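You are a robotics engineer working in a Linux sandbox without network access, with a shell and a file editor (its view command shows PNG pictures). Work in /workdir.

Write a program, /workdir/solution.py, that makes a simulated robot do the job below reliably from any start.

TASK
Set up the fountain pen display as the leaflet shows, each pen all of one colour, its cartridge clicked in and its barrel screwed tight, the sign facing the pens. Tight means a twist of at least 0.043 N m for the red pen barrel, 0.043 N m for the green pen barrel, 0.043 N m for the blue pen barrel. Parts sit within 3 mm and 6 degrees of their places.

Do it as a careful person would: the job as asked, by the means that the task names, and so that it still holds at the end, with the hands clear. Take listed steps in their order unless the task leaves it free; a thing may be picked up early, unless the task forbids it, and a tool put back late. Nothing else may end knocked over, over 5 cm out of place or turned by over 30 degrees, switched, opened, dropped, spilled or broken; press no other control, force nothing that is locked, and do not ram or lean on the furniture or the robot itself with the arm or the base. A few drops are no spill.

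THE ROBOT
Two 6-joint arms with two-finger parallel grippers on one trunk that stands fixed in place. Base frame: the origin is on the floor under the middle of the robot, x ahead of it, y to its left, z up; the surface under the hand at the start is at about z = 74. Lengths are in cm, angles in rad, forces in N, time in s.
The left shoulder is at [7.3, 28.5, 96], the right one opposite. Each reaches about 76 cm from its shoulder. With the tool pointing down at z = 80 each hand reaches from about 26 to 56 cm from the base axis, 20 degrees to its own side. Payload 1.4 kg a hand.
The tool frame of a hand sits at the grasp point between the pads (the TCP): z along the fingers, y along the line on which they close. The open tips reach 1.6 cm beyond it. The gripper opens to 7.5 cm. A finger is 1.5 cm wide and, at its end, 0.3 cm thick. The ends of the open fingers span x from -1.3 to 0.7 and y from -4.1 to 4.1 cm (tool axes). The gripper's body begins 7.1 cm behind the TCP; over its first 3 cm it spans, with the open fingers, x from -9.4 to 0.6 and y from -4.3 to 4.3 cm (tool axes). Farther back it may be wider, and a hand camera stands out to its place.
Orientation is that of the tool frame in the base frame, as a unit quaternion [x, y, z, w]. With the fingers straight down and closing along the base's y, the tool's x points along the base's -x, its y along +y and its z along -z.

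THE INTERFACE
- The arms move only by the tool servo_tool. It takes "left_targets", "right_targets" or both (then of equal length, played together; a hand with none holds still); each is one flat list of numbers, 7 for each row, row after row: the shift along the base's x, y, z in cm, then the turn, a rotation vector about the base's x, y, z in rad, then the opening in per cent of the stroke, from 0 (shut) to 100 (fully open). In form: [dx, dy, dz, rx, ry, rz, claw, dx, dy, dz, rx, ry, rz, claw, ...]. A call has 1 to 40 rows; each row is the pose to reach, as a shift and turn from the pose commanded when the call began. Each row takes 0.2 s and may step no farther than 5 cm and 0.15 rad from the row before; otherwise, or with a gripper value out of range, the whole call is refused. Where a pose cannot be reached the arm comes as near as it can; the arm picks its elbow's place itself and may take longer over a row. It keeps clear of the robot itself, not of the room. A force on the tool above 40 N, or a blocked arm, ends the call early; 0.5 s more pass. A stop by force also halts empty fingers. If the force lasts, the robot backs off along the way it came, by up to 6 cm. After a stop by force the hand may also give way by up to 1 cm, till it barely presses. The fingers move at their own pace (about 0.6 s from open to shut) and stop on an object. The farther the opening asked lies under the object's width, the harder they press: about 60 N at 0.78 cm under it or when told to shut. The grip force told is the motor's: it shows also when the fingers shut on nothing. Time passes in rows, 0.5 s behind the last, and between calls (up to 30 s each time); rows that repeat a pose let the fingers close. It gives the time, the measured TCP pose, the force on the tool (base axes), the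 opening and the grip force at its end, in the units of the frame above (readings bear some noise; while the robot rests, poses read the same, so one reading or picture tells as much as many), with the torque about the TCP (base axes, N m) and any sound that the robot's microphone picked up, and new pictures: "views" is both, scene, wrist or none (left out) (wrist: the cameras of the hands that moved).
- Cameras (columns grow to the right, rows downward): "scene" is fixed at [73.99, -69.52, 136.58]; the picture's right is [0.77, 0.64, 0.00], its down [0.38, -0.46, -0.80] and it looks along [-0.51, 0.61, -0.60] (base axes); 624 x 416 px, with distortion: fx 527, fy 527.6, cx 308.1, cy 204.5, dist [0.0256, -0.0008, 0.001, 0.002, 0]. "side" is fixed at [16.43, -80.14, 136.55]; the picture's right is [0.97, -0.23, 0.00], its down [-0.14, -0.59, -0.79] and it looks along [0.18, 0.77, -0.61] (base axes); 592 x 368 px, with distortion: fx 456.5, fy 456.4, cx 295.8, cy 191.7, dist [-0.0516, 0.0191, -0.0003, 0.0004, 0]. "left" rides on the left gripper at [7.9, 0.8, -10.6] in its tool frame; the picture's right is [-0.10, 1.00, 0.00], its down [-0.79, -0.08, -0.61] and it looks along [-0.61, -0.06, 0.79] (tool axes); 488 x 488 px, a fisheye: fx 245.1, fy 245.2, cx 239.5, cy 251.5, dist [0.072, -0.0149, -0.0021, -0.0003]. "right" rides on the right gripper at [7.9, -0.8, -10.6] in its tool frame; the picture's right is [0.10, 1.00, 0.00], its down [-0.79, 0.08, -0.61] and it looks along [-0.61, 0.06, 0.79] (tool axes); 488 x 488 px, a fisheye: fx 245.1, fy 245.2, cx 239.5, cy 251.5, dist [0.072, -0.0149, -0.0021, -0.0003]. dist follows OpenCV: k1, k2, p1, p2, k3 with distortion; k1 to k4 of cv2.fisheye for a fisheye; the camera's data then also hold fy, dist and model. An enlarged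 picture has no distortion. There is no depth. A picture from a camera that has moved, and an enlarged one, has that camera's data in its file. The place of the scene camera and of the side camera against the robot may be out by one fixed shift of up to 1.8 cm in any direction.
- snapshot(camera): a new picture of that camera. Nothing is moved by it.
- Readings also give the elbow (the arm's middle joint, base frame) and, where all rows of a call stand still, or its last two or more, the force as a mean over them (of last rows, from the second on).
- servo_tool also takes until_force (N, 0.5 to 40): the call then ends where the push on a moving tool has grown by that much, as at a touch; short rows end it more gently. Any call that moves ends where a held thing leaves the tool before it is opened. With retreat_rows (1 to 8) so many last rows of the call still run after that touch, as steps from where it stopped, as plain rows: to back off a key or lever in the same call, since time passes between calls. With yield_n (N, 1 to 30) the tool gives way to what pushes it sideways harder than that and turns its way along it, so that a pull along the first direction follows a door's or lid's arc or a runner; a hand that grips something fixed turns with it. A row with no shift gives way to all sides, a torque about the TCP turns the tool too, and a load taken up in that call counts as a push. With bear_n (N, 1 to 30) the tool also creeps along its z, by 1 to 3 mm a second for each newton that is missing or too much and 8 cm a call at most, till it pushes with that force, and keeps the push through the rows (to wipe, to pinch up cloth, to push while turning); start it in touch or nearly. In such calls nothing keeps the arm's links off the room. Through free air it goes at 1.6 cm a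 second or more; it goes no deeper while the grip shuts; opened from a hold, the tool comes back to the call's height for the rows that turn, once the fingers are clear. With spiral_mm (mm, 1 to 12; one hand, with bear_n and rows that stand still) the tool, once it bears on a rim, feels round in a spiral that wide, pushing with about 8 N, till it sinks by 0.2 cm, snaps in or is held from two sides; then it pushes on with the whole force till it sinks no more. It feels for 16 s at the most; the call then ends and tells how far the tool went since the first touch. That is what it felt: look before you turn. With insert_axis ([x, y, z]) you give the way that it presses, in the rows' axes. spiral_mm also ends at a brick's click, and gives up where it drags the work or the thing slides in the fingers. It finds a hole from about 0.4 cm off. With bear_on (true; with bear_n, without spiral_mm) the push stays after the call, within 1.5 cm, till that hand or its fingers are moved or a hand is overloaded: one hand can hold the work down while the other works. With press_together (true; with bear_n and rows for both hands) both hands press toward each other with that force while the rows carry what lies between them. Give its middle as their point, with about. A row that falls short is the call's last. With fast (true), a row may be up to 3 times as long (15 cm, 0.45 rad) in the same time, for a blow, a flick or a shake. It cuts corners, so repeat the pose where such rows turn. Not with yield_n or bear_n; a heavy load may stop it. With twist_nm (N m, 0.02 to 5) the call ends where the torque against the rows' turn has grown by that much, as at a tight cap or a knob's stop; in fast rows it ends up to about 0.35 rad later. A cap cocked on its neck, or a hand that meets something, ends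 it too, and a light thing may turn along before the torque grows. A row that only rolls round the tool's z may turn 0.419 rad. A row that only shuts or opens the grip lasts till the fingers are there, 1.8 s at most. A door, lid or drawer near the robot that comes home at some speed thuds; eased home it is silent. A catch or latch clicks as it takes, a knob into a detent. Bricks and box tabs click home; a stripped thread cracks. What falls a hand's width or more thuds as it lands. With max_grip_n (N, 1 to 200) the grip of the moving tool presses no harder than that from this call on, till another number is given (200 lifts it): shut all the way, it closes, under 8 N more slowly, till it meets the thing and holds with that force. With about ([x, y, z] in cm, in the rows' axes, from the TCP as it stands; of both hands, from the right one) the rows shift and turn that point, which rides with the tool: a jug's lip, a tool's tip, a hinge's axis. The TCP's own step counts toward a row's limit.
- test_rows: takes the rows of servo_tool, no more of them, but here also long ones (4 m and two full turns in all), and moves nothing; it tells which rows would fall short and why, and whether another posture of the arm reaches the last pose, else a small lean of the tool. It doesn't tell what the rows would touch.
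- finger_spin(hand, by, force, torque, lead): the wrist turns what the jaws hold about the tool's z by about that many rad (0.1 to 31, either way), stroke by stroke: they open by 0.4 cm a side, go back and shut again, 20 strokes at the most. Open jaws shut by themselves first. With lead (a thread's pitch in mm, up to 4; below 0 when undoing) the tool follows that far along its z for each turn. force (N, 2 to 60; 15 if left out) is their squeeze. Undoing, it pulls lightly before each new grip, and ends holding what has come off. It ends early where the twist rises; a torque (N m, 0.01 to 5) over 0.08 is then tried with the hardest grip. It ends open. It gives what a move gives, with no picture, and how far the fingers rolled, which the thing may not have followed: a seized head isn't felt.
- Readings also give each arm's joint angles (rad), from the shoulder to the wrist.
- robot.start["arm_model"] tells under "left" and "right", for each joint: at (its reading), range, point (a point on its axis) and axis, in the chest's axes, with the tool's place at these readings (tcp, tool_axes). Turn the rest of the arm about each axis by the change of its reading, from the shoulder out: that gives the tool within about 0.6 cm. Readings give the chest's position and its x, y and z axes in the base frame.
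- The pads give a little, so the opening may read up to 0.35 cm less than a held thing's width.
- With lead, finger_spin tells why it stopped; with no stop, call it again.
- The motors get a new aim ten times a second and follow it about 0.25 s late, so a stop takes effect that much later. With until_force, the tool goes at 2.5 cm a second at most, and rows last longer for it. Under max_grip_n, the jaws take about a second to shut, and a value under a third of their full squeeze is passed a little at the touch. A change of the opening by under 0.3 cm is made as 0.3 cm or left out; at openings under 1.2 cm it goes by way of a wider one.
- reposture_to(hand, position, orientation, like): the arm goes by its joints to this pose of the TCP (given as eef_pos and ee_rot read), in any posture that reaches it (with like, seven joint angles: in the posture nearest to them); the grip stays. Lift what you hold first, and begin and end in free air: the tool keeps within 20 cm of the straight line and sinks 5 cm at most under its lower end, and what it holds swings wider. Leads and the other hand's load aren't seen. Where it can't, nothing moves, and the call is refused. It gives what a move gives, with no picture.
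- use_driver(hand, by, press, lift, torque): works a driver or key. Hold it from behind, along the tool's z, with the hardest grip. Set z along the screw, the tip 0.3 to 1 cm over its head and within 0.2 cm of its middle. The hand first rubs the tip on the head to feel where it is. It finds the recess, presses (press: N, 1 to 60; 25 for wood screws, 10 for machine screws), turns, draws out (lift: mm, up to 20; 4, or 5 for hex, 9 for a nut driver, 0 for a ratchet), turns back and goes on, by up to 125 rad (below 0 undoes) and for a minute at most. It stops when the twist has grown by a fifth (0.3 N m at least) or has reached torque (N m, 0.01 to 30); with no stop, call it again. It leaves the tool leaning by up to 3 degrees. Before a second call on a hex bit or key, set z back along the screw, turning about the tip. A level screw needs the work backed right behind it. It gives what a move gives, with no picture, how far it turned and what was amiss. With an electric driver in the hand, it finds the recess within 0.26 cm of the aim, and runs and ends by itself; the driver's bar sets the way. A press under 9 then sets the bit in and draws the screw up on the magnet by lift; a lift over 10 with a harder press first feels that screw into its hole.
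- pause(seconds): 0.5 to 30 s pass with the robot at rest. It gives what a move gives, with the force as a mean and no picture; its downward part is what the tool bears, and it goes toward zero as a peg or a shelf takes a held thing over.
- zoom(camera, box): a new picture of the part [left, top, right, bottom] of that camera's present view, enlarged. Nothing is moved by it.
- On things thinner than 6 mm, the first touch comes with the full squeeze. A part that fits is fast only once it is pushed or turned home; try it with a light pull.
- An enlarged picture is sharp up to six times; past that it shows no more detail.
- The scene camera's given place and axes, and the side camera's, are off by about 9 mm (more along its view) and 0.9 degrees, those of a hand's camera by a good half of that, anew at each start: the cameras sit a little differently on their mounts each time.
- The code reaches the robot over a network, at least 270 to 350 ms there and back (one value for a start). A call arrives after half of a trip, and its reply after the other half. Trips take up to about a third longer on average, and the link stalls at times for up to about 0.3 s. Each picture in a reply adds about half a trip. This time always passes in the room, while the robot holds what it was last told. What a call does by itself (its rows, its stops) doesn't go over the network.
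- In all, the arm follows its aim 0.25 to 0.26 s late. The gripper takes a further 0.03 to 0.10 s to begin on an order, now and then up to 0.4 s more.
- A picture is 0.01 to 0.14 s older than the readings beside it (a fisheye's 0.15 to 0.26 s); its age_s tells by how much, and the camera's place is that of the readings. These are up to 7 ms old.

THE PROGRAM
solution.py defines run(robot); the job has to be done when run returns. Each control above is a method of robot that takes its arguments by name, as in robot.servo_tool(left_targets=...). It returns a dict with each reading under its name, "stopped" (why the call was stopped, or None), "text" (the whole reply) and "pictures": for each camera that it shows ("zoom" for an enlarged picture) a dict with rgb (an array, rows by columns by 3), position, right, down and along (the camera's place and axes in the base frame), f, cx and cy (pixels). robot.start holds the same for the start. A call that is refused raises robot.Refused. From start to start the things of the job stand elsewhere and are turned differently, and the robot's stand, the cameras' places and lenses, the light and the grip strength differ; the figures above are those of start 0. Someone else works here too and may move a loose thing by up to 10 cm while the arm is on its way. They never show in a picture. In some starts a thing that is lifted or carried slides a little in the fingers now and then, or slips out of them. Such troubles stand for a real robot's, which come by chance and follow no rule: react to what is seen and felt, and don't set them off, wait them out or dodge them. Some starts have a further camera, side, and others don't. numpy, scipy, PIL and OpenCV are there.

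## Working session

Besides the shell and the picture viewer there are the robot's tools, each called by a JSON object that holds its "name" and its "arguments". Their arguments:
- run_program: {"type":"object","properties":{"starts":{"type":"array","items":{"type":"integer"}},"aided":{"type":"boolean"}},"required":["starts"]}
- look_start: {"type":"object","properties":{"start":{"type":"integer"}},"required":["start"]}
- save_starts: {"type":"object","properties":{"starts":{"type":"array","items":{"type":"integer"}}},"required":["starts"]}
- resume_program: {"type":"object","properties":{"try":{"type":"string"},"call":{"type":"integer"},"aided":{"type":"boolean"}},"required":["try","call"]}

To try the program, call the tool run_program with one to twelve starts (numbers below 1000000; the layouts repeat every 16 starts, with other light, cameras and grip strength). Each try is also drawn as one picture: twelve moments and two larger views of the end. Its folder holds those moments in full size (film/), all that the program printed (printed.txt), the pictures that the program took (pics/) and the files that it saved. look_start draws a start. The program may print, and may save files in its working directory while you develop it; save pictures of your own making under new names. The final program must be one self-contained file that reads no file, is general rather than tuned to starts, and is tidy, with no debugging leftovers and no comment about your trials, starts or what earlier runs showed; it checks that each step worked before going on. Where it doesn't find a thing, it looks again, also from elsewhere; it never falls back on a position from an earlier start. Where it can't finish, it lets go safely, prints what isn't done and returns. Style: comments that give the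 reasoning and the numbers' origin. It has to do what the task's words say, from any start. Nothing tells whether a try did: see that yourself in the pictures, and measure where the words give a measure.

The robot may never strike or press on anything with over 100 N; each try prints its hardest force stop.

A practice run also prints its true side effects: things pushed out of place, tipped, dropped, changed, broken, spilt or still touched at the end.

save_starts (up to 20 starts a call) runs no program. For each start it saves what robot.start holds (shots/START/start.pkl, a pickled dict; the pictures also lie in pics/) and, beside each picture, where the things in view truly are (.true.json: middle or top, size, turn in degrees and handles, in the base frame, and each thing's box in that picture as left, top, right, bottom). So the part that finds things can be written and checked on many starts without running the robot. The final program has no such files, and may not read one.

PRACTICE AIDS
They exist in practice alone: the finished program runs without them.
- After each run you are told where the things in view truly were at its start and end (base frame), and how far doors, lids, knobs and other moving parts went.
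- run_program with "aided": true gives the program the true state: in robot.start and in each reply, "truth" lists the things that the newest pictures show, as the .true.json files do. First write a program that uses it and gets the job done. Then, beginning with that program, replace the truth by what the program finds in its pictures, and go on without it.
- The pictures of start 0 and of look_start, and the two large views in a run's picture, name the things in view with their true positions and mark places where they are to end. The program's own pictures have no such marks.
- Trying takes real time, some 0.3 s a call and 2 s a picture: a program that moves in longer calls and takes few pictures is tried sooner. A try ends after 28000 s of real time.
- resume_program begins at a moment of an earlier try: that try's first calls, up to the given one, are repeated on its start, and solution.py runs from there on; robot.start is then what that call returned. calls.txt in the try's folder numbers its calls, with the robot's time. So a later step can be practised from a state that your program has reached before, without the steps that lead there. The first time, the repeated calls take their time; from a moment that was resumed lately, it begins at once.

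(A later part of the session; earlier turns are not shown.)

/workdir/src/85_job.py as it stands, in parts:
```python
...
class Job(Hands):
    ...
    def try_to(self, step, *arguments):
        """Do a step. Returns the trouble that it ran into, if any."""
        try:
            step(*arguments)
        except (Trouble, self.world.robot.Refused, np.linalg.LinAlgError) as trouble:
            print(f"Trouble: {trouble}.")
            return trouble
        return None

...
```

```bash
cd /workdir && sed -n 1,101p runs/040_start199/log.txt | sed 's/  */ /g' | cut -c1-190
```

```text
 0 0 > survey
 0 0 > find [stand,barrel holder,nib holder,leaflet]
 1 3 left 7 rows at [22.8 50. 98.8] miss mm [-1.9 -0.3 -1.5] q [ 3 2 6 1 -2 3]
 2 6 right 9 rows at [ 23. -49.9 98.9] miss mm [ 0.3 0.8 -1.1] q [ 2 4 1 1 -1 2]
 4 6 scene sees stand 1.00/318 su 1.3 d [ 0. -5.4 -8.1] r [ 0.5 -0.7 0. ]
 5 6 scene sees barrel holder 0.88/309 su 0.5 d [0. 0. 0.] r [0. 0. 0.]
 6 6 scene sees nib holder 0.86/258 su 0.5 d [-0. -0.1 -0.1] r [ 0. -0. -0.]
 7 6 scene sees leaflet 0.72/140 su 0.8 d [0. 0.1 0.1] r [-0. 0.1 0. ]
 8 6 > recognise scene <sol.View object at 0x7fdf3ebb2550> stand
 8 6 scene sees stand 1.00/318 su 0.6 d [-0. 0. -0.1] r [ 0. -0. -0.]
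 9 6 > recognise side <sol.View object at 0x7fdf3eb97110> stand
 9 6 side MISSES stand 0.39/318
 9 6 side sees stand 1.00/318 su 1.1 d [15.4 6.6 -8.7] r [ 0.1 -0.2 -0.7]
 9 6 > read_colours scene
 10 6 scene sees barrel holder 0.90/199 su 0.6 d [ 0. -0. 0.1] r [-0. 0. -0.]
 10 6 > calibrate left
 10 6 > go_and_see left [56.05 2.02 76. ]
 11 18 left 24 rows at [50.8 3.7 93.9] miss mm [-2.2 -1. 1.6] q [ 0 -9 9 -3 13 1]
 12 18 > recognise left <sol.View object at 0x7fdf2c710050> stand
 12 18 left MISSES stand 0.19/293
 12 18 left sees stand 1.00/282 su 1.2 d [ 7.9 -14. -7.4] r [-1. -2.7 1. ]
 12 18 left sees nib holder 0.88/93 su 1.6 d [ 0.1 0.9 -0.1] r [ 0. 0.2 -0. ]
 12 18 left sees barrel holder 0.89/198 su 2.8 d [ 0. -2.4 0.4] r [0.1 0.3 0.1]
 13 18 left sees barrel holder 0.90/198 su 1.9 d [ 0.2 -0. 0.2] r [ 0. -0. 0.]
 13 18 left sees stand 1.00/312 su 1.6 d [ 0. 0.2 -0.1] r [-0. -0. 0.]
 13 18 > go_and_see left [61.96 23.2 75.89]
 14 23 left 10 rows at [48.5 14.1 95. ] miss mm [ 0.5 -2.7 -0.1] q [-4 4 -5 -1 4 2]
 15 23 > recognise left <sol.View object at 0x7fdf2c6b9b20> nib holder
 15 23 left sees nib holder 0.91/227 su 2.9 d [-0.5 1.4 -2.2] r [ 0.1 0.1 -0.1]
 15 23 left sees stand 1.00/295 su 2.8 d [ 0.4 -0.7 1.5] r [-0. 0.1 -0.1]
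 16 23 left sees nib holder 0.97/227 su 3.8 d [ 0.2 0.8 -0. ] r [ 0.1 0. -0.1]
 16 23 > go_and_see left [62.02 22.98 75.9 ]
 17 29 left 19 rows at [56.3 28.4 96.8] miss mm [-0. -0.2 1.8] q [-3 -1 -8 8 -9 -5]
 18 29 > recognise left <sol.View object at 0x7fdf2c6d4f50> nib holder
 18 29 left sees nib holder 0.99/201 su 1.5 d [-0.6 -0.8 -0.8] r [ 0. 0.4 -0.2]
 18 29 left sees stand 0.91/318 su 3.0 d [-0.1 -1.8 0.4] r [-0.3 0.1 -0. ]
 18 29 left sees barrel holder 0.99/174 su 2.0 d [-0.2 -0.7 -0.2] r [-0. 0.1 -0. ]
 19 29 left sees stand 1.00/233 su 1.3 d [-0. 0.1 0.1] r [-0. -0.1 0. ]
 19 29 left sees nib holder 0.97/215 su 2.7 d [-0.1 -0. 0.5] r [-0.1 0. 0. ]
 19 29 > go_and_see left [56.27 1.85 76. ]
 20 32 left 6 rows at [46.2 27.6 93.4] miss mm [ 1.6 1.8 -2.6] q [ 4 7 2 -9 1 4]
 21 32 > recognise left <sol.View object at 0x7fdf2f3c7ee0> stand
 21 32 left MISSES stand 0.83/318
 21 32 left sees stand 0.83/318 su 1.7 d [ 1.5 -0.6 0.1] r [-0.1 0.2 -0. ]
 21 32 left sees nib holder 0.93/226 su 1.9 d [-0.2 0.3 0.4] r [ 0.1 0. -0. ]
 21 32 left sees barrel holder 0.98/213 su 2.0 d [ 0.3 -0.2 0.1] r [ 0. -0. 0.]
 22 32 left sees nib holder 0.98/95 su 3.8 d [0.3 0.3 0. ] r [0. 0. 0.]
 22 32 left sees barrel holder 0.91/213 su 4.6 d [0.7 1.1 0.2] r [-0. -0.1 0.1]
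 22 32 left sees stand 0.98/318 su 2.4 d [0.3 0.2 0.5] r [ 0. -0. -0.]
 22 32 > calibrate right
 22 32 > go_and_see right [55.57 1.03 76. ]
 23 40 left 15 rows at [23.2 49.8 98.8] miss mm [ 2.2 -1.7 -2.1] q [-6 7 2 -2 6 -3]
 24 46 right 25 rows at [51.1 -1.2 93.4] miss mm [-1.3 -3.6 -0.1] q [-3 -8 9 5 4 3]
 25 46 > recognise right <sol.View object at 0x7fdf2c6ee0d0> stand
 25 46 right MISSES stand 0.38/292
 25 46 right sees stand 1.00/305 su 1.6 d [ 9.2 6.6 16.5] r [0.3 1.1 0.8]
 25 46 right sees nib holder 0.97/227 su 1.3 d [-0.2 -0.9 0.2] r [ 0. -0.3 -0.1]
 26 46 right sees nib holder 0.94/227 su 1.1 d [ 0. 0.1 -0.1] r [0. 0. 0.]
 26 46 right sees stand 1.00/318 su 1.6 d [0.1 0.2 0. ] r [ 0. -0. 0.]
 26 46 > go_and_see right [ 51.49 -34.05 74.99]
 27 52 right 11 rows at [ 45.4 -25.5 96.8] miss mm [ 1.1 2. -2.7] q [ 3 1 9 -15 -4 -5]
 28 52 > recognise right <sol.View object at 0x7fdf2c6ee210> barrel holder
 28 52 right sees barrel holder 0.88/205 su 1.0 d [-0.7 -2.1 0.1] r [-0.2 0.2 0.2]
 28 52 right sees stand 1.00/94 su 1.3 d [-0.5 -1.1 0.5] r [ 0.1 -0. 0.1]
 29 52 right sees barrel holder 0.93/205 su 3.9 d [0.8 0.2 0.6] r [ 0.1 -0. 0. ]
 29 52 > go_and_see right [ 51.7 -34.03 74.99]
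 30 58 right 11 rows at [ 46.4 -41.6 95. ] miss mm [ 1.7 -1.7 4.1] q [ -2 -2 -13 3 0 -6]
 31 58 > recognise right <sol.View object at 0x7fdf2c6ed590> barrel holder
 31 58 right sees barrel holder 1.00/127 su 1.4 d [ 2.9 0. -0.8] r [ 0.3 -0.2 -0.1]
 32 58 right sees barrel holder 1.00/134 su 2.0 d [ 0.2 -0.2 0.4] r [ 0. -0.1 0. ]
 32 58 > go_and_see right [55.83 1.53 76. ]
 33 65 right 21 rows at [29.3 7. 93.9] miss mm [0.5 2.1 5.7] q [ 0 -6 -12 8 -2 12]
 34 65 > recognise right <sol.View object at 0x7fdf2c6ed450> stand
 34 65 right sees stand 1.00/318 su 1.0 d [-1. -0. 1.1] r [-0. -0. -0.1]
 34 65 right sees barrel holder 0.86/200 su 1.0 d [0. 0.3 0.4] r [ 0.1 -0.1 0. ]
 34 65 right sees nib holder 0.95/196 su 1.7 d [ 0. 0.4 -0.7] r [0. 0.1 0. ]
 35 65 right sees stand 0.99/318 su 4.7 d [0.5 0.3 0.5] r [ 0. -0. -0.]
 35 65 > find [bottle,red nib unit,green nib unit,blue nib unit]
 36 73 right 26 rows at [ 23. -50.1 98.7] miss mm [ 0.3 -0.6 -2.9] q [ 0 5 6 -8 0 0]
 38 73 scene sees bottle 0.99/153 su 0.7 d [0. 0. 0.1] r [-0. -0. 0.]
 39 73 scene sees red nib unit 0.89/91 su 0.9 d [-0.1 -0.1 0.2] r [-0.2 0.2 -0.1]
 40 73 scene sees green nib unit 0.85/133 su 1.0 d [-0.1 -0.2 0.1] r [ 0. -0.6 -0.6]
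 41 73 scene sees blue nib unit 0.86/91 su 0.7 d [-0.2 -0.2 0.2] r [-0.2 -0.1 -1.7]
 41 73 = stand [55.83 1.58 78.01] yaw -171.4 lean 0.2 None
 41 73 = nib holder [61.33 22.6 77.8 ] yaw -82.8 lean 0.1 None
 41 73 = barrel holder [ 51.72 -34.04 75.99] yaw -89.5 lean 0.1 None
 41 73 = leaflet [ 71.18 -15.44 74. ] yaw -87.2 lean 0.0 None
 41 73 = sign [64.8 23.04 76.81] yaw -82.8 lean 2.9 nib holder
 41 73 = bottle [ 42.33 -20.55 74. ] yaw 63.6 lean 0.0 None
 41 73 = red nib unit [49.24 29.82 74.71] yaw -266.3 lean 90.3 None
 41 73 = green nib unit [49.38 -9.72 74.76] yaw -176.3 lean 89.4 None
 41 73 = blue nib unit [53.9 31. 74.73] yaw -220.3 lean 90.0 None
 41 73 = red cartridge [ 48.76 -39.26 76.9 ] yaw -89.5 lean 0.1 barrel holder
 41 73 = green cartridge [ 48.67 -28.86 76.88] yaw -89.5 lean 0.1 barrel holder
 41 73 = blue cartridge [ 48.72 -34.06 76.89] yaw -89.5 lean 0.1 barrel holder
 41 73 = red barrel [ 54.72 -34.01 80.19] yaw -89.5 lean 0.1 barrel holder
 41 73 = green barrel [ 54.67 -28.81 80.18] yaw -89.5 lean 0.1 barrel holder
 41 73 = blue barrel [ 54.76 -39.21 80.2 ] yaw -89.5 lean 0.1 barrel holder
 41 73 = left offsets [ 4.14 0.22 0.33 -2.83 1.13 0.83] sd [1.54 0.41 0.59 0.62 0.22 0.24] foot [ -1.41 -0.91 0.11 -1.23 -13.78 5.93] cap 0.130 sd 0.17
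 41 73 = right offsets [ 1.65 0.21 1.34 -0. -0.92 0.98] sd [1.79 0.38 0.74 0.79 0.18 0.24] foot [ 0.04 -0.96 0.45 -1.8 -8.31 -6.15] cap 0.130 sd 0.17
 41 73 CHECKPOINT 0 41
```

```bash
cd /workdir && sed -n 1095,1180p runs/040_start199/log.txt | sed 's/  */ /g' | cut -c1-190; echo ......; sed -n 1423,1440p runs/040_start199/log.txt | sed 's/  */ /g' | cut -c1-190
```

```text
 467 764 > reach_for right green cartridge grip(tilt 45 w 0.70 span 0.70 c 0.7) 2.20
 468 774 right 22 rows at [ 49.2 -27.9 85. ] miss mm [6.5 2.8 7.2] q [ 21 20 -45 33 53 9]
 469 774 right sees barrel holder 0.96/198 su 2.7 d [-1.5 0.9 2.1] r [-0.1 -0.2 -0.1]
 469 774 right sees green cartridge 0.98/65 su 0.9 d [ 0. -0.2 -0. ] r [ 0.1 -0.2 -0. ]
 469 774 > close_in right [0. 0. 1.6] 0.25
 470 777 right 8 rows at [ 48.6 -28.7 80.7] miss mm [ 0.9 -4.9 -0.4] q [ 1 19 -18 17 37 4]
 471 777 right sees barrel holder 0.96/129 su 2.5 d [-0.9 0. 0.5] r [-0.1 -0. 0. ]
 471 777 right sees green cartridge 0.97/65 su 2.2 d [-0.3 0.1 -0.1] r [ 0. -0.1 -0. ]
 472 780 right 7 rows at [ 48.7 -28.3 80.8] miss mm [ 2.1 -1.1 0.8] q [ 1 10 -15 10 15 1]
 473 780 right sees barrel holder 0.97/128 su 2.0 d [-0. 0.1 0.2] r [0. 0. 0.]
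 473 780 right sees green cartridge 0.97/65 su 1.6 d [-0.1 0. -0.1] r [-0. -0. -0.]
 474 782 right 7 rows at [ 48.6 -28.3 80.8] miss mm [ 0.9 -0.8 0.6] q [ 0 4 -7 5 7 -2]
 475 782 right sees barrel holder 0.94/128 su 1.6 d [-0.1 -0.2 0.1] r [-0. 0. 0.]
 475 782 right sees green cartridge 0.97/65 su 1.3 d [-0. 0. -0.1] r [0. 0. 0.]
 476 785 right 5 rows at [ 48.5 -28.3 78.8] miss mm [-0.1 -0.8 1.3] q [ 2 0 -2 6 10 2]
 476 785 > shut_on right green cartridge grip(tilt 45 w 0.70 span 0.70 c 0.7)
 477 788 right grip (0, 25) -> gap 0.59 force 29.0
 478 790 right 10 rows at [ 48. -28.2 82.4] miss mm [-3.9 0.2 -7.4] q [ 3 15 8 0 1 10]
 479 790 right sees barrel holder 0.92/73 su 1.9 d [-1.2 0. 0.3] r [-0.2 -0.2 0. ]
 479 790 right sees green cartridge 0.93/52 su 1.1 d [-0.2 1. 0.4] r [ 0.1 -1.1 -0. ]
 479 790 > hangs_on barrel holder green cartridge arr
 480 790 right sees barrel holder 0.96/188 su 2.2 d [-0.4 -0.1 0.9] r [ 0. -0.1 -0.1]
 480 790 > set_in right green cartridge
 481 798 right 18 rows at [58.6 2.9 88. ] miss mm [ 2.5 -4.7 13.4] q [ -21 -80 141 -141 -53 -21]
 482 798 right sees nib holder 1.00/27 su 0.6 d [0.8 0.4 0.1] r [-0. 0.1 0.1]
 482 798 right sees green cartridge 0.96/52 su 0.3 d [ 0.1 0. -0.1] r [ 0. -0. 0.]
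 483 798 right sees nib holder 0.96/228 su 1.5 d [-0. -0.2 -0.1] r [ 0. -0.1 0. ]
 483 798 right sees stand 1.00/134 su 0.7 d [ 0.1 -0. -0. ] r [-0. -0. -0.]
 483 798 right sees green nib unit 0.90/105 su 0.8 d [ 0. -0.1 -0. ] r [-0.2 0.1 0.4]
 483 798 right sees green cartridge 0.86/44 su 0.7 d [-0. -0. 0.] r [-0. 0. -0.]
 484 798 scene sees stand 0.97/129 su 0.2 d [ 0. -0. -0.] r [-0. -0. 0.]
 484 798 scene sees green nib unit 0.87/105 su 0.6 d [ 0. 0. -0.] r [-0. -0. 0.2]
 484 798 scene sees green cartridge 1.00/22 su 1.3 d [-0.8 0.3 0.2] r [-0.3 1.1 0. ]
 485 798 side sees nib holder 0.96/50 su 0.5 d [0. 0. 0.] r [-0. -0. -0.]
 485 798 side sees stand 1.00/76 su 0.5 d [-0. -0. 0.] r [ 0. -0. -0.]
 485 798 side sees green nib unit 0.87/74 su 0.9 d [-0. -0. -0.] r [ 0. 0. -0.2]
 485 798 > land right green cartridge
 485 798 > close_in right [0. 0. 1.5] 0.12
 486 803 right 8 rows at [58.3 3.8 86. ] miss mm [ 0.3 6.2 13.1] q [ -1 -54 95 -119 -39 -14]
 487 803 right sees nib holder 0.97/222 su 1.9 d [-0.3 2.7 1.2] r [ 0.2 0.1 -0. ]
 487 803 right sees stand 1.00/121 su 1.2 d [ 0.2 -0.1 0.3] r [-0. 0. -0.]
 487 803 right sees green nib unit 0.90/105 su 0.5 d [-0.1 0. 0. ] r [0. 0. 0.3]
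 487 803 right sees green cartridge 0.95/47 su 0.6 d [-0. -0. 0.] r [ 0. 0. -0.]
 488 803 scene sees stand 0.91/108 su 0.7 d [-0. -0. 0.] r [0. 0. 0.]
 488 803 scene sees green nib unit 0.89/105 su 0.8 d [ 0. 0. -0.] r [-0. -0. 0.1]
 488 803 scene sees green cartridge 1.00/22 su 1.1 d [ 0.1 0. -0. ] r [ 0.1 -0.1 -0. ]
 489 803 side sees nib holder 0.96/62 su 0.5 d [ 0. -0. 0.] r [-0. -0. -0.]
 489 803 side sees stand 1.00/79 su 0.8 d [ 0. 0. -0.] r [-0. -0. 0.]
 489 803 side sees green nib unit 0.84/48 su 0.6 d [0. 0. 0.] r [ 0. 0. -0.1]
 490 807 right 7 rows at [58.4 3.6 85.2] miss mm [1.2 4. 5.4] q [ -1 -35 80 -106 -20 0]
 491 807 right sees nib holder 0.97/213 su 0.3 d [ 0. -0.1 -0.1] r [-0. -0. 0.]
 491 807 right sees stand 1.00/117 su 0.8 d [ 0.1 -0.1 0.1] r [-0. 0. 0.]
 491 807 right sees green nib unit 0.91/105 su 0.5 d [-0. -0. -0.] r [0. 0. 0.2]
 491 807 right sees green cartridge 1.00/47 su 0.5 d [-0. -0. 0.] r [0. 0. 0.]
 492 807 scene sees stand 0.92/109 su 0.4 d [-0. -0. 0.] r [-0. 0. 0.]
 492 807 scene sees green nib unit 0.87/101 su 0.6 d [ 0. 0. -0.] r [-0. -0. 0.1]
 492 807 scene sees green cartridge 1.00/21 su 1.3 d [ 0.1 0. -0. ] r [ 0. -0. -0.]
 493 807 side sees nib holder 0.97/55 su 0.6 d [-0. 0. -0.] r [-0. -0. 0.]
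 493 807 side sees stand 1.00/82 su 0.6 d [-0. 0. 0.] r [-0. -0. 0.]
 493 807 side sees green nib unit 0.81/37 su 0.8 d [-0. 0. -0.] r [-0. 0. -0.1]
 494 812 right 7 rows at [58.4 3.5 84.6] miss mm [ 1. 2.4 -1.1] q [ 1 -22 76 -101 -5 -1]
 495 812 right sees nib holder 0.98/188 su 0.7 d [-0.1 0.2 0. ] r [ 0. 0. -0.]
 495 812 right sees stand 1.00/114 su 0.9 d [-0.1 0. -0.1] r [ 0. -0. -0.]
 495 812 right sees green nib unit 0.89/105 su 0.6 d [-0. 0. -0.] r [0. 0. 0.2]
 495 812 right sees green cartridge 0.98/49 su 0.5 d [-0. 0. 0.] r [0. 0. 0.]
 496 812 scene sees stand 1.00/108 su 0.5 d [ 0. -0. 0.] r [-0. 0. 0.]
 496 812 scene sees green nib unit 0.88/90 su 0.6 d [ 0. 0. -0.] r [ 0. -0. 0.1]
 496 812 scene sees green cartridge 1.00/21 su 1.1 d [-0. 0.1 0. ] r [0. 0. 0.]
 497 812 side sees nib holder 0.97/52 su 0.6 d [-0. 0. -0.] r [-0. -0. 0.]
 497 812 side sees stand 1.00/85 su 0.6 d [-0. 0. 0.] r [-0. -0. 0.]
 497 812 side sees green nib unit 0.98/27 su 0.7 d [-0. 0. -0.] r [-0. 0. -0.]
 498 816 right 7 rows at [58.4 3.3 84.2] miss mm [ 1.3 1.1 -5. ] q [ -1 -9 58 -82 -5 0]
 499 816 right sees nib holder 0.99/177 su 0.5 d [0.1 0.3 0.1] r [0. 0. 0.]
 499 816 right sees stand 1.00/115 su 0.8 d [ 0.1 -0. 0.1] r [-0. 0. -0.]
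 499 816 right sees green nib unit 0.91/90 su 0.3 d [-0. 0. 0.] r [0. 0. 0.1]
 499 816 right sees green cartridge 0.96/38 su 0.5 d [-0. 0. 0.] r [0. 0. 0.]
 500 816 scene sees stand 0.92/112 su 0.4 d [-0. 0. 0.] r [ 0. 0. -0.]
 500 816 scene sees green nib unit 0.85/84 su 0.9 d [0. 0. 0.] r [ 0. -0. 0.1]
 501 816 side sees nib holder 0.95/51 su 0.5 d [-0. 0. -0.] r [-0. 0. 0.]
 501 816 side sees stand 1.00/88 su 0.7 d [ 0. 0. -0.] r [-0. -0. 0.]
 501 816 side sees green nib unit 0.93/22 su 0.5 d [-0. -0. -0.] r [ 0. -0. -0.]
 501 816 TROUBLE the right hand does not get to where it aims
 501 816 > recover green cartridge 1
 501 816 > free_hands green cartridge
 501 816 > back_off right
 504 823 right 10 rows at [58.3 3.2 88.2] miss mm [-1.2 -1. -9.7] q [ 0 -31 122 -133 -1 -8]
......
 605 953 CHECKPOINT 5 605
 605 953 > persist blue cartridge
 605 953 > install blue cartridge
 605 953 > fetch blue cartridge
 605 953 > pick right blue cartridge grip(tilt 30 w 0.70 span 0.70 c 0.2) 2.20
 605 953 > reach_for right blue cartridge grip(tilt 30 w 0.70 span 0.70 c 0.2) 2.20
 606 961 right 23 rows at [ 50.3 -33.5 85.7] miss mm [16.1 2.1 13.4] q [ 11 55 -146 117 20 23]
 607 961 right sees barrel holder 0.94/165 su 2.5 d [-0.6 -0.7 -1.1] r [-0.2 -0. 0.1]
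 607 961 right sees blue cartridge 0.94/65 su 2.7 d [-0.6 0.6 -0.3] r [0.2 0.9 0. ]
 607 961 > close_in right [0. 0. 1.6] 0.25
 608 964 right 10 rows at [ 50.5 -33.7 82.2] miss mm [18. 1.1 12.7] q [ 4 46 -138 108 4 12]
 609 964 right sees barrel holder 0.88/58 su 0.5 d [-0.2 -0. -0. ] r [-0. -0. -0.]
 609 964 right sees blue cartridge 0.94/65 su 1.5 d [-0.2 -0.2 -0. ] r [-0.2 -0.2 0. ]
 610 967 right 8 rows at [ 50.5 -33.7 82.6] miss mm [17.8 0.5 16.5] q [ 2 26 -118 88 2 -2]
 610 967 TROUBLE something is in the way of the right hand
 610 967 > recover blue cartridge 1
 610 967 > free_hands blue cartridge
 610 967 > back_off right
```

```bash
cd /workdir && sed -n 613,1095p runs/040_start199/log.txt | grep -v " sees \| = " | sed 's/  */ /g' | cut -c1-190
```

```text
 274 506 CHECKPOINT 3 274
 274 506 > persist red cartridge
 274 506 > install red cartridge
 274 506 > fetch red cartridge
 274 506 > pick right red cartridge grip(tilt 59 w 0.70 span 0.70 c 1.6) 2.20
 274 506 > reach_for right red cartridge grip(tilt 59 w 0.70 span 0.70 c 1.6) 2.20
 275 513 right 23 rows at [ 48.5 -38.4 84.6] miss mm [1.7 1. 5.3] q [ 1 -14 -1 3 -3 3]
 276 513 > close_in right [0. 0. 1.6] 0.25
 277 516 right 8 rows at [ 48.1 -38.5 80.6] miss mm [-2. 0.2 0.5] q [ 1 -7 2 13 2 4]
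 279 519 right 5 rows at [ 47.9 -38.5 78.2] miss mm [-3.1 0. -3. ] q [ 2 5 8 -7 5 0]
 279 519 > shut_on right red cartridge grip(tilt 59 w 0.70 span 0.70 c 1.6)
 280 521 right grip (0, 25) -> gap 0.61 force 21.7
 281 524 right 10 rows at [ 48. -38.6 82.6] miss mm [-0.6 -0.2 -3.3] q [ 0 10 4 -14 1 0]
 282 524 > hangs_on barrel holder red cartridge arr
 283 524 > set_in right red cartridge
 284 531 right 24 rows at [64.1 4.1 87. ] miss mm [ 3.2 -4.1 5.7] q [-7 -9 1 0 4 1]
 288 531 > land right red cartridge
 288 531 > close_in right [0. 0. 1.5] 0.12
 289 536 right 7 rows at [63.8 4.7 85. ] miss mm [-0. 2.1 5.1] q [ 1 -6 -6 8 -7 -4]
 293 540 right 7 rows at [63.8 4.6 84.7] miss mm [0.3 0.7 2. ] q [ 1 -2 -3 1 -1 -6]
 297 544 right 7 rows at [63.7 4.5 84.5] miss mm [-1. 0.1 -0.1] q [ 1 -1 -3 10 2 3]
 301 549 right 6 rows at [63.9 4.5 84. ] miss mm [ 0.7 -0.2 2.4] q [ 0 -7 12 -16 2 0]
 301 549 > settle right red cartridge
 301 549 > probe right red cartridge
 302 550 right 4 rows at [63.9 4.5 83.9] miss mm [ 0.2 0.1 -1.4] q [ 0 2 6 -12 2 2]
 305 550 height -0.03 [ 0.24 -0.06 0.87]
 305 550 > stir
 306 559 right 30 rows at [63.9 4.5 83.9] miss mm [ 1.8 -0.7 -0.3] q [ 0 2 5 -19 10 3]
 306 559 > probe right red cartridge
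 307 561 right 4 rows at [63.9 4.5 83.9] miss mm [ 0.2 -0.4 -0.5] q [ 0 1 1 -2 2 1]
 310 561 height -0.02 [ 0.27 -0.04 0.88]
 310 561 > land right red cartridge
 310 561 > close_in right [0. 0. 1.5] 0.12
 311 566 right 8 rows at [63.9 4.7 84.5] miss mm [-0.2 1.7 0.7] q [ 2 -1 6 -12 0 -2]
 312 566 right MISSES nib holder 0.41/45
 315 570 right 7 rows at [63.7 4.4 84. ] miss mm [-0.5 -0.5 -3.8] q [-1 6 -1 2 0 6]
 319 575 right 8 rows at [63.8 4.5 84.8] miss mm [0.6 0.3 4.1] q [ 0 -7 2 -2 -1 -5]
 323 579 right 7 rows at [63.7 4.5 84.4] miss mm [ 0.1 0.2 -0.5] q [ 0 2 -3 2 0 2]
 327 583 right 6 rows at [63.9 4.3 83.9] miss mm [ 2.2 -1.4 2.2] q [-3 0 -5 0 1 1]
 327 583 > probe right red cartridge
 328 585 right 4 rows at [63.9 4.3 83.8] miss mm [-0. -0.3 -1.5] q [ 0 2 5 -9 3 0]
 331 585 height -0.03 [ 0.32 -0.14 0.87]
 331 585 > stir
 332 594 right 30 rows at [63.8 4.4 83.9] miss mm [ 3.5 -2. -0.2] q [ -3 5 1 -19 10 0]
 332 594 > probe right red cartridge
 333 595 right 4 rows at [63.9 4.3 83.8] miss mm [ 0. -0.4 -0.6] q [ 0 1 1 -1 4 0]
 336 595 height -0.00 [ 0.27 -0.14 0.9 ]
 336 595 > land right red cartridge
 336 595 > close_in right [0. 0. 1.5] 0.12
 337 600 right 8 rows at [63.7 4.4 84.2] miss mm [-0.9 -0.2 -2. ] q [ 0 1 3 0 -2 -2]
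 338 600 right MISSES nib holder 0.30/27
 341 605 right 8 rows at [64. 4.6 84.8] miss mm [1.4 0.8 4.1] q [ 0 -1 -12 9 3 3]
 345 609 right 7 rows at [63.8 4.5 84.6] miss mm [-0.1 0. 1.1] q [ 1 -4 7 -8 3 -1]
 349 613 right 7 rows at [63.8 4.3 84.3] miss mm [ 0.2 -1.6 -1.3] q [-2 1 1 2 2 0]
 353 617 right 7 rows at [63.9 4.5 84. ] miss mm [1.2 0.5 2.6] q [-1 -2 -1 -4 -5 -2]
 353 617 > probe right red cartridge
 354 619 right 4 rows at [63.9 4.5 83.8] miss mm [-0.1 -0.2 -1.4] q [ 0 1 4 -6 2 1]
 357 619 height -0.03 [-0. -0.07 0.87]
 357 619 > stir
 358 628 right 30 rows at [63.9 4.5 83.9] miss mm [ 2.1 -1.2 0.1] q [ -1 3 3 -16 7 -1]
 358 628 > probe right red cartridge
 359 630 right 4 rows at [63.9 4.4 83.8] miss mm [ 0. -0.7 -0.6] q [-1 0 1 1 2 4]
 362 630 height -0.05 [ 0.21 -0. 0.85]
 362 630 > land right red cartridge
 362 630 > close_in right [0. 0. 1.5] 0.12
 363 634 right 8 rows at [63.8 4.5 84.3] miss mm [-1. 0.6 -0.9] q [ 1 -2 10 -11 -5 -3]
 367 639 right 8 rows at [63.8 4.3 84.5] miss mm [ 0.6 -1. 0.5] q [-2 -1 -1 2 -1 -3]
 371 644 right 7 rows at [63.5 4.4 84.2] miss mm [-1.8 0.3 -2.6] q [ 2 3 -3 12 3 4]
 375 648 right 8 rows at [63.8 4.5 84.6] miss mm [0.1 1. 0.8] q [ 2 -2 7 -13 3 0]
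 379 652 right 6 rows at [63.8 4.4 84. ] miss mm [1.4 0.1 2.4] q [-2 0 -6 3 -4 2]
 379 652 > probe right red cartridge
 380 654 right 4 rows at [63.8 4.4 83.8] miss mm [-0.5 -0.2 -1.3] q [ 1 0 5 -4 4 5]
 383 654 height -0.05 [ 0.02 -0.15 0.85]
 383 654 > stir
 384 662 right 30 rows at [63.9 4.4 83.9] miss mm [ 3.5 -2. 0.1] q [ -4 7 -5 -12 6 5]
 384 662 > probe right red cartridge
 385 664 right 4 rows at [63.9 4.3 83.8] miss mm [ 0.4 -1. -0.5] q [-1 1 -1 1 2 3]
 388 664 height -0.06 [ 0.09 -0.07 0.84]
 388 664 TROUBLE the red cartridge does not go into its place
 388 664 > recover red cartridge 1
 388 664 > free_hands red cartridge
 388 664 > back_off right
 391 671 right 11 rows at [63.8 4.1 87.8] miss mm [ -1.6 -1.6 -10.4] q [ -1 10 17 -16 0 -1]
 391 671 > track stand
 392 671 > track nib holder
 393 671 > track barrel holder
 397 671 > install red cartridge
 397 671 > fetch red cartridge
 397 671 > set_in right red cartridge
 398 677 right 7 rows at [64.5 4.1 87.5] miss mm [ 1.2 1.3 10.2] q [ 3 -17 3 -3 9 5]
 402 677 > land right red cartridge
 402 677 > close_in right [0. 0. 1.5] 0.12
 403 682 right 7 rows at [64.3 4. 85. ] miss mm [-0.1 0.4 4.8] q [-1 -8 -1 4 -7 -6]
 407 687 right 7 rows at [64.2 3.8 84.1] miss mm [-0.1 -1.3 -3.8] q [-3 8 -5 4 -4 -2]
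 411 691 right 8 rows at [64.1 3.8 84.1] miss mm [-0.5 -1.1 -3.5] q [-1 5 -3 6 2 1]
 415 695 right 8 rows at [64.1 4.1 84.9] miss mm [-1. 1.7 4. ] q [ 3 -7 0 5 1 4]
 419 700 right 6 rows at [64.5 4. 84.5] miss mm [2.6 0.7 6.9] q [ -1 -3 -13 4 -2 -1]
 419 700 > settle right red cartridge
 419 700 > probe right red cartridge
 420 701 right 4 rows at [64.3 3.9 83.9] miss mm [-1.3 -1.1 -5.7] q [ 0 4 8 -3 5 2]
 423 701 height -0.02 [0.28 0.05 0.88]
 423 701 > stir
 424 710 right 30 rows at [64.3 3.9 84.1] miss mm [3.1 0.6 1.2] q [ 0 4 -4 -14 3 -1]
 424 710 > probe right red cartridge
 425 712 right 4 rows at [64.3 3.8 84. ] miss mm [-0.4 -1.4 -1. ] q [-2 0 1 5 -2 -4]
 428 712 height -0.02 [ 0.27 -0.06 0.88]
 428 712 > land right red cartridge
 428 712 > close_in right [0. 0. 1.5] 0.12
 429 716 right 8 rows at [64.4 3.9 84.9] miss mm [ 2. -0. 4.4] q [ -2 0 -14 7 -4 -2]
 433 720 right 7 rows at [64.2 3.9 84.2] miss mm [ 0.1 0.1 -2.8] q [ 1 4 3 -6 2 -4]
 437 725 right 8 rows at [64.1 3.8 84.2] miss mm [-0.7 -0.6 -2.2] q [ 0 0 6 -2 1 -1]
 441 729 right 8 rows at [64.1 3.9 84.5] miss mm [-0.9 0.5 0.7] q [ 1 -4 5 -2 -1 4]
 445 733 right 6 rows at [64.3 3.8 84.4] miss mm [1.6 0.1 6.3] q [ 0 -9 -3 3 3 -2]
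 445 733 > probe right red cartridge
 446 735 right 4 rows at [64.2 3.7 83.9] miss mm [-1.1 -1. -5.2] q [0 6 2 4 5 3]
 449 735 height -0.02 [ 0.19 -0.03 0.88]
 449 735 > stir
 450 744 right 30 rows at [64. 3.8 83.4] miss mm [ 1.2 -0.2 -5.8] q [ 1 14 -7 -5 9 3]
 450 744 > probe right red cartridge
 451 746 right 4 rows at [64. 3.7 83.3] miss mm [ 0. -0.5 -1. ] q [-1 1 1 -1 -2 0]
 454 746 height -0.75 [-0.02 0.04 0.15]
 454 746 > press_in right red cartridge
 454 746 > push_home right red cartridge
 455 750 right 4 rows at [64.1 3.7 83.1] miss mm [-0.1 -0.6 -0.7] q [ 0 2 -3 6 1 0]
 456 751 right 2 rows at [64. 3.7 82.9] miss mm [-0.4 -0.3 -1.6] q [ 0 4 -5 7 0 -3]
 457 752 right 2 rows at [63.9 3.6 82.8] miss mm [-0.8 -0.8 -1.5] q [-1 2 -2 8 0 1]
 458 754 right 2 rows at [63.9 3.6 82.6] miss mm [-0.5 -0.1 -1.7] q [ 0 2 2 -1 0 0]
 459 755 right 2 rows at [63.9 3.6 82.5] miss mm [-0.1 0.2 -1.4] q [ 0 3 -1 -1 0 0]
 460 756 right 2 rows at [63.9 3.6 82.3] miss mm [-0.2 -0.2 -1.5] q [ 0 5 -7 8 0 -1]
 461 758 !! servo_tool None heard: snap
 461 758 right 2 rows at [63.7 3.6 81.9] miss mm [-1.8 -0.2 -4. ] q [ 0 5 -1 6 -2 3]
 462 760 right 9 rows at [64.2 3.9 83.2] miss mm [ 5. 3.1 12.7] q [ -3 -12 3 -34 -18 3]
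 462 760 > let_go right
 463 762 !! servo_tool None right hand out of reach, approached as far as the arm can: row 1 (row 1: the arm is stretched; short by 0.0 cm and 0.052 rad)
 463 762 right grip (2.01,) -> gap 2.01 force 0.0
 463 762 > rise right red cartridge
 464 764 right 7 rows at [64.2 3.8 85.4] miss mm [ 0.1 -1.3 -11.8] q [ -4 -19 117 -144 -9 1]
 464 764 > inspect right red cartridge
 467 764 OFF red cartridge aside 0.01 height -0.01 + 0.01 lean 1.2
 467 764 CHECKPOINT 4 467
 467 764 > persist green cartridge
 467 764 > install green cartridge
 467 764 > fetch green cartridge
 467 764 > pick right green cartridge grip(tilt 45 w 0.70 span 0.70 c 0.7) 2.20
 467 764 > reach_for right green cartridge grip(tilt 45 w 0.70 span 0.70 c 0.7) 2.20
```

```bash
cd /workdir && grep -n "short by" runs/03[0-9]_*/log.txt runs/040_*/log.txt | sed 's/  */ /g' | cut -c1-230 | awk -F: '{c[$1]++; if (c[$1]<=3) print}' | head -50
```

```text
runs/030_start98/log.txt:1615: 768 1432 !! servo_tool None left hand out of reach, approached as far as the arm can: row 1 (row 1: the arm can't take that pose from this posture; short by 0.0 cm and 0.052 rad)
runs/031_start127/log.txt:1476: 584 1054 !! servo_tool None left hand out of reach, approached as far as the arm can: row 1 (row 1: the arm can't take that pose from this posture; short by 0.0 cm and 0.052 rad)
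runs/032_start114/log.txt:1368: 594 1133 !! servo_tool None left hand out of reach, approached as far as the arm can: row 1 (row 1: the arm can't take that pose from this posture; short by 0.0 cm and 0.052 rad)
runs/032_start119/log.txt:1087: 454 799 !! servo_tool None right hand out of reach, approached as far as the arm can: row 1 (row 1: the arm can't take that pose from this posture; short by 0.0 cm and 0.052 rad)
runs/033_start146/log.txt:1049: 518 1008 !! servo_tool None left hand out of reach, approached as far as the arm can: row 1 (row 1: the arm can't take that pose from this posture; short by 0.0 cm and 0.052 rad)
runs/033_start156/log.txt:1639: 705 1472 !! servo_tool None left hand out of reach, approached as far as the arm can: row 3 (row 3: the arm is stretched; short by 1.4 cm and 0.052 rad)
runs/033_start156/log.txt:1644: 707 1474 TEST left hand would fall short: row 1, 2, 3, 4, 5, 6, 7, 8, 9 (row 1: the arm is stretched; short by 17.0 cm and 0.559 rad; no clear posture reaches the last pose from here)
runs/033_start156/log.txt:1650: 709 1476 TEST left hand would fall short: row 1, 2, 3, 4, 5, 6, 7, 8, 9 (row 1: the arm is stretched; short by 17.0 cm and 0.559 rad; no clear posture reaches the last pose from here)
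runs/036_start156/log.txt:23: 773 1448 !! servo_tool None left hand out of reach, approached as far as the arm can: row 25 (row 25: the arm would meet the other arm; short by 1.6 cm and 0.052 rad)
runs/036_start156/log.txt:30: 776 1451 TEST left hand would fall short: row 1, 2, 3, 4, 5, 6, 7, 8, 9 (row 1: the arm would meet the other arm; short by 0.3 cm and 0.0 rad; no clear posture reaches the last pose from here; it does
runs/036_start156/log.txt:44: 784 1465 !! servo_tool None right hand out of reach, approached as far as the arm can: row 6 (row 6: the arm can't take that pose from this posture; short by 2.6 cm and 0.07 rad)
runs/038_start162/log.txt:1337: 627 1116 !! servo_tool None left hand out of reach, approached as far as the arm can: row 1 (row 1: the arm can't take that pose from this posture; short by 0.0 cm and 0.052 rad)
runs/038_start167/log.txt:737: 314 542 !! servo_tool None right hand out of reach, approached as far as the arm can: row 1 (row 1: the arm can't take that pose from this posture; short by 0.0 cm and 0.052 rad)
runs/040_start199/log.txt:1076: 463 762 !! servo_tool None right hand out of reach, approached as far as the arm can: row 1 (row 1: the arm is stretched; short by 0.0 cm and 0.052 rad)
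runs/040_start205/log.txt:1492: 640 1161 !! servo_tool None right hand out of reach, approached as far as the arm can: row 1 (row 1: the arm can't take that pose from this posture; short by 0.0 cm and 0.052 rad)
runs/040_start207/log.txt:153: 82 164 !! servo_tool None right hand out of reach, approached as far as the arm can: row 2 (row 2: joint 4 at its end (1 is at the shoulder); short by 0.9 cm and 0.035 rad)
runs/040_start207/log.txt:5776:2556 4282 !! servo_tool None right hand out of reach, approached as far as the arm can: row 14 (row 14: the arm would meet the robot's body; short by 0.3 cm and 0.017 rad)
```

```bash
cd /workdir && for r in runs/038_* runs/040_*; do echo "$r: $(grep -c . $r/printed.txt) $(grep -v '^calls\|nib holder at\|is set up' $r/printed.txt | sed 's/Trouble: //' | head -6 | tr '\n' ' ' | cut -c1-300)"; done; sed -n 1,75p runs/040_start207/log.txt | sed 's/  */ /g' | cut -c1-150
```

```text
runs/038_start160: 3 
runs/038_start161: 4 the right hand shut to 1.44 cm on the blue nib unit. 
runs/038_start162: 6 the green nib unit is not where it was. the blue cartridge does not go into its place. the bottle does not go into its place. 
runs/038_start163: 6 the right hand does not get to where it aims. the right hand shut to 1.43 cm on the blue nib unit. the blue barrel does not sit right. 
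runs/038_start166: 5 the right hand does not get to where it aims. the blue nib unit is not where it was. 
runs/038_start167: 7 the right arm did not get there: stopped in row 2 (right hand): the arm was blocked; the commanded pose is now the measured one. the right hand does not get to where it aims. the green barrel rests on the cartridge. the green barrel rests on the cartridge. 
runs/038_start169: 3 
runs/038_start172: 3 
runs/038_start174: 5 the left arm did not get there: stopped in row 10 (left hand): the held thing left the tool; the commanded pose is now the measured one. the right hand shut to 1.43 cm on the red nib unit. 
runs/038_start175: 4 the blue nib unit is not where it was. 
runs/038_start182: 5 the green barrel rests on the cartridge. the right hand does not get to where it aims. 
runs/038_start188: 5 the left arm cannot reach along its way. the blue nib unit is not where it was. 
runs/040_start192: 3 
runs/040_start193: 6 the right arm cannot reach along its way. the right arm cannot reach along its way. the blue barrel rests on the cartridge. 
runs/040_start195: 4 the left arm cannot reach along its way. 
runs/040_start196: 6 the green nib unit is not where it was. the red cartridge does not go into its place. the left arm cannot reach along its way. 
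runs/040_start197: 4 the left arm cannot reach along its way. 
runs/040_start199: 12 the red cartridge does not go into its place. the right hand does not get to where it aims. something is in the way of the right hand. the right hand does not get to where it aims. the right hand does not get to where it aims. something is in the way of the right hand. 
runs/040_start200: 5 the green barrel rests on the cartridge. the red barrel rests on the cartridge. 
runs/040_start202: 6 the right hand does not get to where it aims. the right arm cannot reach along its way. the left arm cannot reach along its way. 
runs/040_start203: 3 
runs/040_start205: 5 the blue barrel rests on the cartridge. the blue barrel rests on the cartridge. 
runs/040_start206: 4 the blue nib unit does not go into its place. 
runs/040_start207: 37 the right arm has no room. the stand is not where it was. the green nib unit does not sit right. the green nib unit does not go into its place. the blue nib unit is not where it was. the red cartridge does not go into its place. 
 0 0 > survey
 0 0 > find [stand,barrel holder,nib holder,leaflet]
 1 4 left 18 rows at [22.9 50.2 99. ] miss mm [-0.7 1.9 0.3] q [ 0 4 -5 2 -11 0]
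 2 8 right 12 rows at [ 23.2 -50.1 99.2] miss mm [ 1.7 -0.8 1.5] q [ 5 2 -10 2 5 5]
 4 8 search scene stand none
 5 8 search scene stand none
 6 8 search scene barrel holder none
 7 8 search scene barrel holder none
 8 8 search scene nib holder none
 9 8 search scene nib holder none
 10 8 search scene leaflet none
 11 8 scene sees leaflet 0.67/72 su 0.0 d [ 0.5 -0.8 2. ] r [ 0. -0. 0.1]
 13 8 search side stand none
 14 8 side sees barrel holder 0.87/305 su 0.9 d [ 0. -3. -2.3] r [-0.2 -0.3 -0. ]
 15 8 search side nib holder none
 16 8 search side nib holder none
 16 8 > go_and_see left [58. 24. 74.]
 17 25 left 19 rows at [48. 13.1 91.2] miss mm [-1.2 -0.7 0.2] q [-2 -3 4 -1 1 -6]
 19 25 left sees nib holder 1.00/176 su 0.5 d [ 0.1 -0.9 2.2] r [ 0.1 -1.5 0. ]
 19 25 > go_and_see left [58. 42. 74.]
 20 29 left 7 rows at [52.3 28.5 91.4] miss mm [-0.6 1.4 1.7] q [ 2 -6 4 2 -4 9]
 22 29 search left stand none
 22 29 > go_and_see left [58. 6. 74.]
 23 33 left 12 rows at [44.9 -0.8 91.1] miss mm [-0.6 0.2 -0.7] q [ 1 -2 5 -1 6 5]
 25 33 left sees stand 0.99/258 su 0.9 d [-0. 0.5 -1.2] r [ 0.2 0.5 -0. ]
 26 33 > recognise scene <sol.View object at 0x7ff0bb139f90> stand
 26 33 search scene stand none
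 27 33 > recognise side <sol.View object at 0x7ff0bb13adf0> stand
 27 33 side sees stand 0.91/32 su 0.6 d [ 3.5 -2.8 3.8] r [-0. 0. 1.9]
 27 33 > read_colours scene
 28 33 scene sees barrel holder 0.83/33 su 0.5 d [ 1. -1.3 -0.7] r [ 0. -0. 0.2]
 28 33 > read_colours side
 29 33 side sees barrel holder 0.92/215 su 0.3 d [-0. -0. -0.] r [-0. -0. -0.]
 29 33 > calibrate left
 29 33 > go_and_see left [41.96 -8.48 76. ]
 30 41 left 11 rows at [41.6 -4.5 93.1] miss mm [ 2.4 -1.1 -3.8] q [ 1 17 -12 1 1 5]
 31 41 > recognise left <sol.View object at 0x7ff0bb139bd0> stand
 31 41 left sees stand 1.00/318 su 2.0 d [1.3 3.5 3.1] r [ 0.4 0.1 -0.3]
 31 41 left sees barrel holder 0.94/187 su 1.2 d [-0.8 -0. -0.1] r [-0.1 -0.1 -0.2]
 32 41 left sees barrel holder 0.89/186 su 1.0 d [-0. -0. -0.1] r [-0. -0. -0.]
 32 41 left sees stand 1.00/318 su 0.4 d [0. 0. 0.] r [ 0. -0. 0.]
 32 41 > go_and_see left [49.7 21.08 75.9 ]
 33 47 left 11 rows at [40.1 22. 97.8] miss mm [ 1.9 -2.5 0.9] q [-3 0 -3 -7 5 -6]
 34 47 > recognise left <sol.View object at 0x7ff0bb139450> nib holder
 34 47 left sees nib holder 0.98/194 su 1.6 d [-0.5 2.8 1.4] r [ 0.4 0. -0.1]
 34 47 left sees stand 1.00/315 su 2.4 d [ 1.2 -2.7 -0.2] r [-0.3 -0.2 -0.1]
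 34 47 left sees barrel holder 0.92/193 su 1.1 d [ 0.1 0.1 -0.3] r [-0. -0.1 0. ]
 35 47 left sees nib holder 0.97/194 su 4.7 d [0.2 0.2 1.3] r [-0.1 -0.1 0. ]
 35 47 > go_and_see left [49.09 21.12 75.9 ]
 36 54 left 20 rows at [48.4 24. 93.5] miss mm [-2.7 0.5 1.4] q [ -1 -14 13 -2 -7 3]
 37 54 > recognise left <sol.View object at 0x7ff0bb13a3f0> nib holder
 37 54 left sees nib holder 1.00/171 su 1.7 d [-1.9 2.2 1. ] r [0.3 0.3 0. ]
 37 54 left sees stand 0.99/72 su 1.1 d [-0.1 -0.4 0.9] r [-0.1 0.1 -0. ]
 38 54 left sees nib holder 1.00/172 su 3.9 d [0.4 0.1 0.8] r [-0.1 -0.1 0. ]
 38 54 > go_and_see left [41.12 -8.02 76. ]
 39 61 left 14 rows at [37.1 -9.1 93.4] miss mm [-0.5 0.5 -0.7] q [ 2 0 -1 4 7 -2]
 40 61 > recognise left <sol.View object at 0x7ff0bb139770> stand
 40 61 left sees stand 1.00/280 su 2.1 d [0.8 0.4 0.7] r [ 0. -0.3 -0. ]
 40 61 left sees nib holder 0.97/227 su 1.2 d [-0.3 -0.8 0.1] r [-0.1 -0.1 -0. ]
 40 61 left sees barrel holder 0.90/212 su 1.6 d [-0.4 0.7 -0.2] r [ 0. -0.1 0. ]
 41 61 left sees nib holder 1.00/106 su 1.9 d [ 0.2 0.1 -0. ] r [-0. -0. 0.]
 41 61 left sees barrel holder 0.84/79 su 0.6 d [-0. 0. 0.] r [0. 0. 0.]
 41 61 left sees stand 0.95/294 su 2.3 d [0.2 0.1 0.1] r [-0. -0. 0.]
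 41 61 > calibrate right
 41 61 > go_and_see right [41.2 -8.24 76. ]
 42 68 left 27 rows at [23. 50.1 98.8] miss mm [-0.5 1.3 -2.3] q [ 0 3 6 -8 -8 0]
 43 72 right 17 rows at [ 32.9 -12.7 95.8] miss mm [-0.4 -3. 0.6] q [-6 -5 3 5 3 0]
 44 72 > recognise right <sol.View object at 0x7ff0bb139770> stand
 44 72 right sees stand 1.00/298 su 1.3 d [-4.7 6.6 8.6] r [-0.8 -0.7 0.3]
 44 72 right sees barrel holder 0.91/179 su 0.8 d [ 0. -0.2 0.6] r [0.1 0.2 0. ]
 44 72 right sees nib holder 0.95/84 su 1.4 d [-0.2 -0.4 0.7] r [ 0. -0.1 -0. ]
 45 72 right MISSES nib holder 0.59/22
 45 72 right MISSES barrel holder 0.22/23
 45 72 right sees stand 0.99/305 su 0.4 d [0.6 1.7 0.4] r [-0.2 -0. 0.1]
 45 72 > go_and_see right [ 51.29 -28.77 74.99]
```

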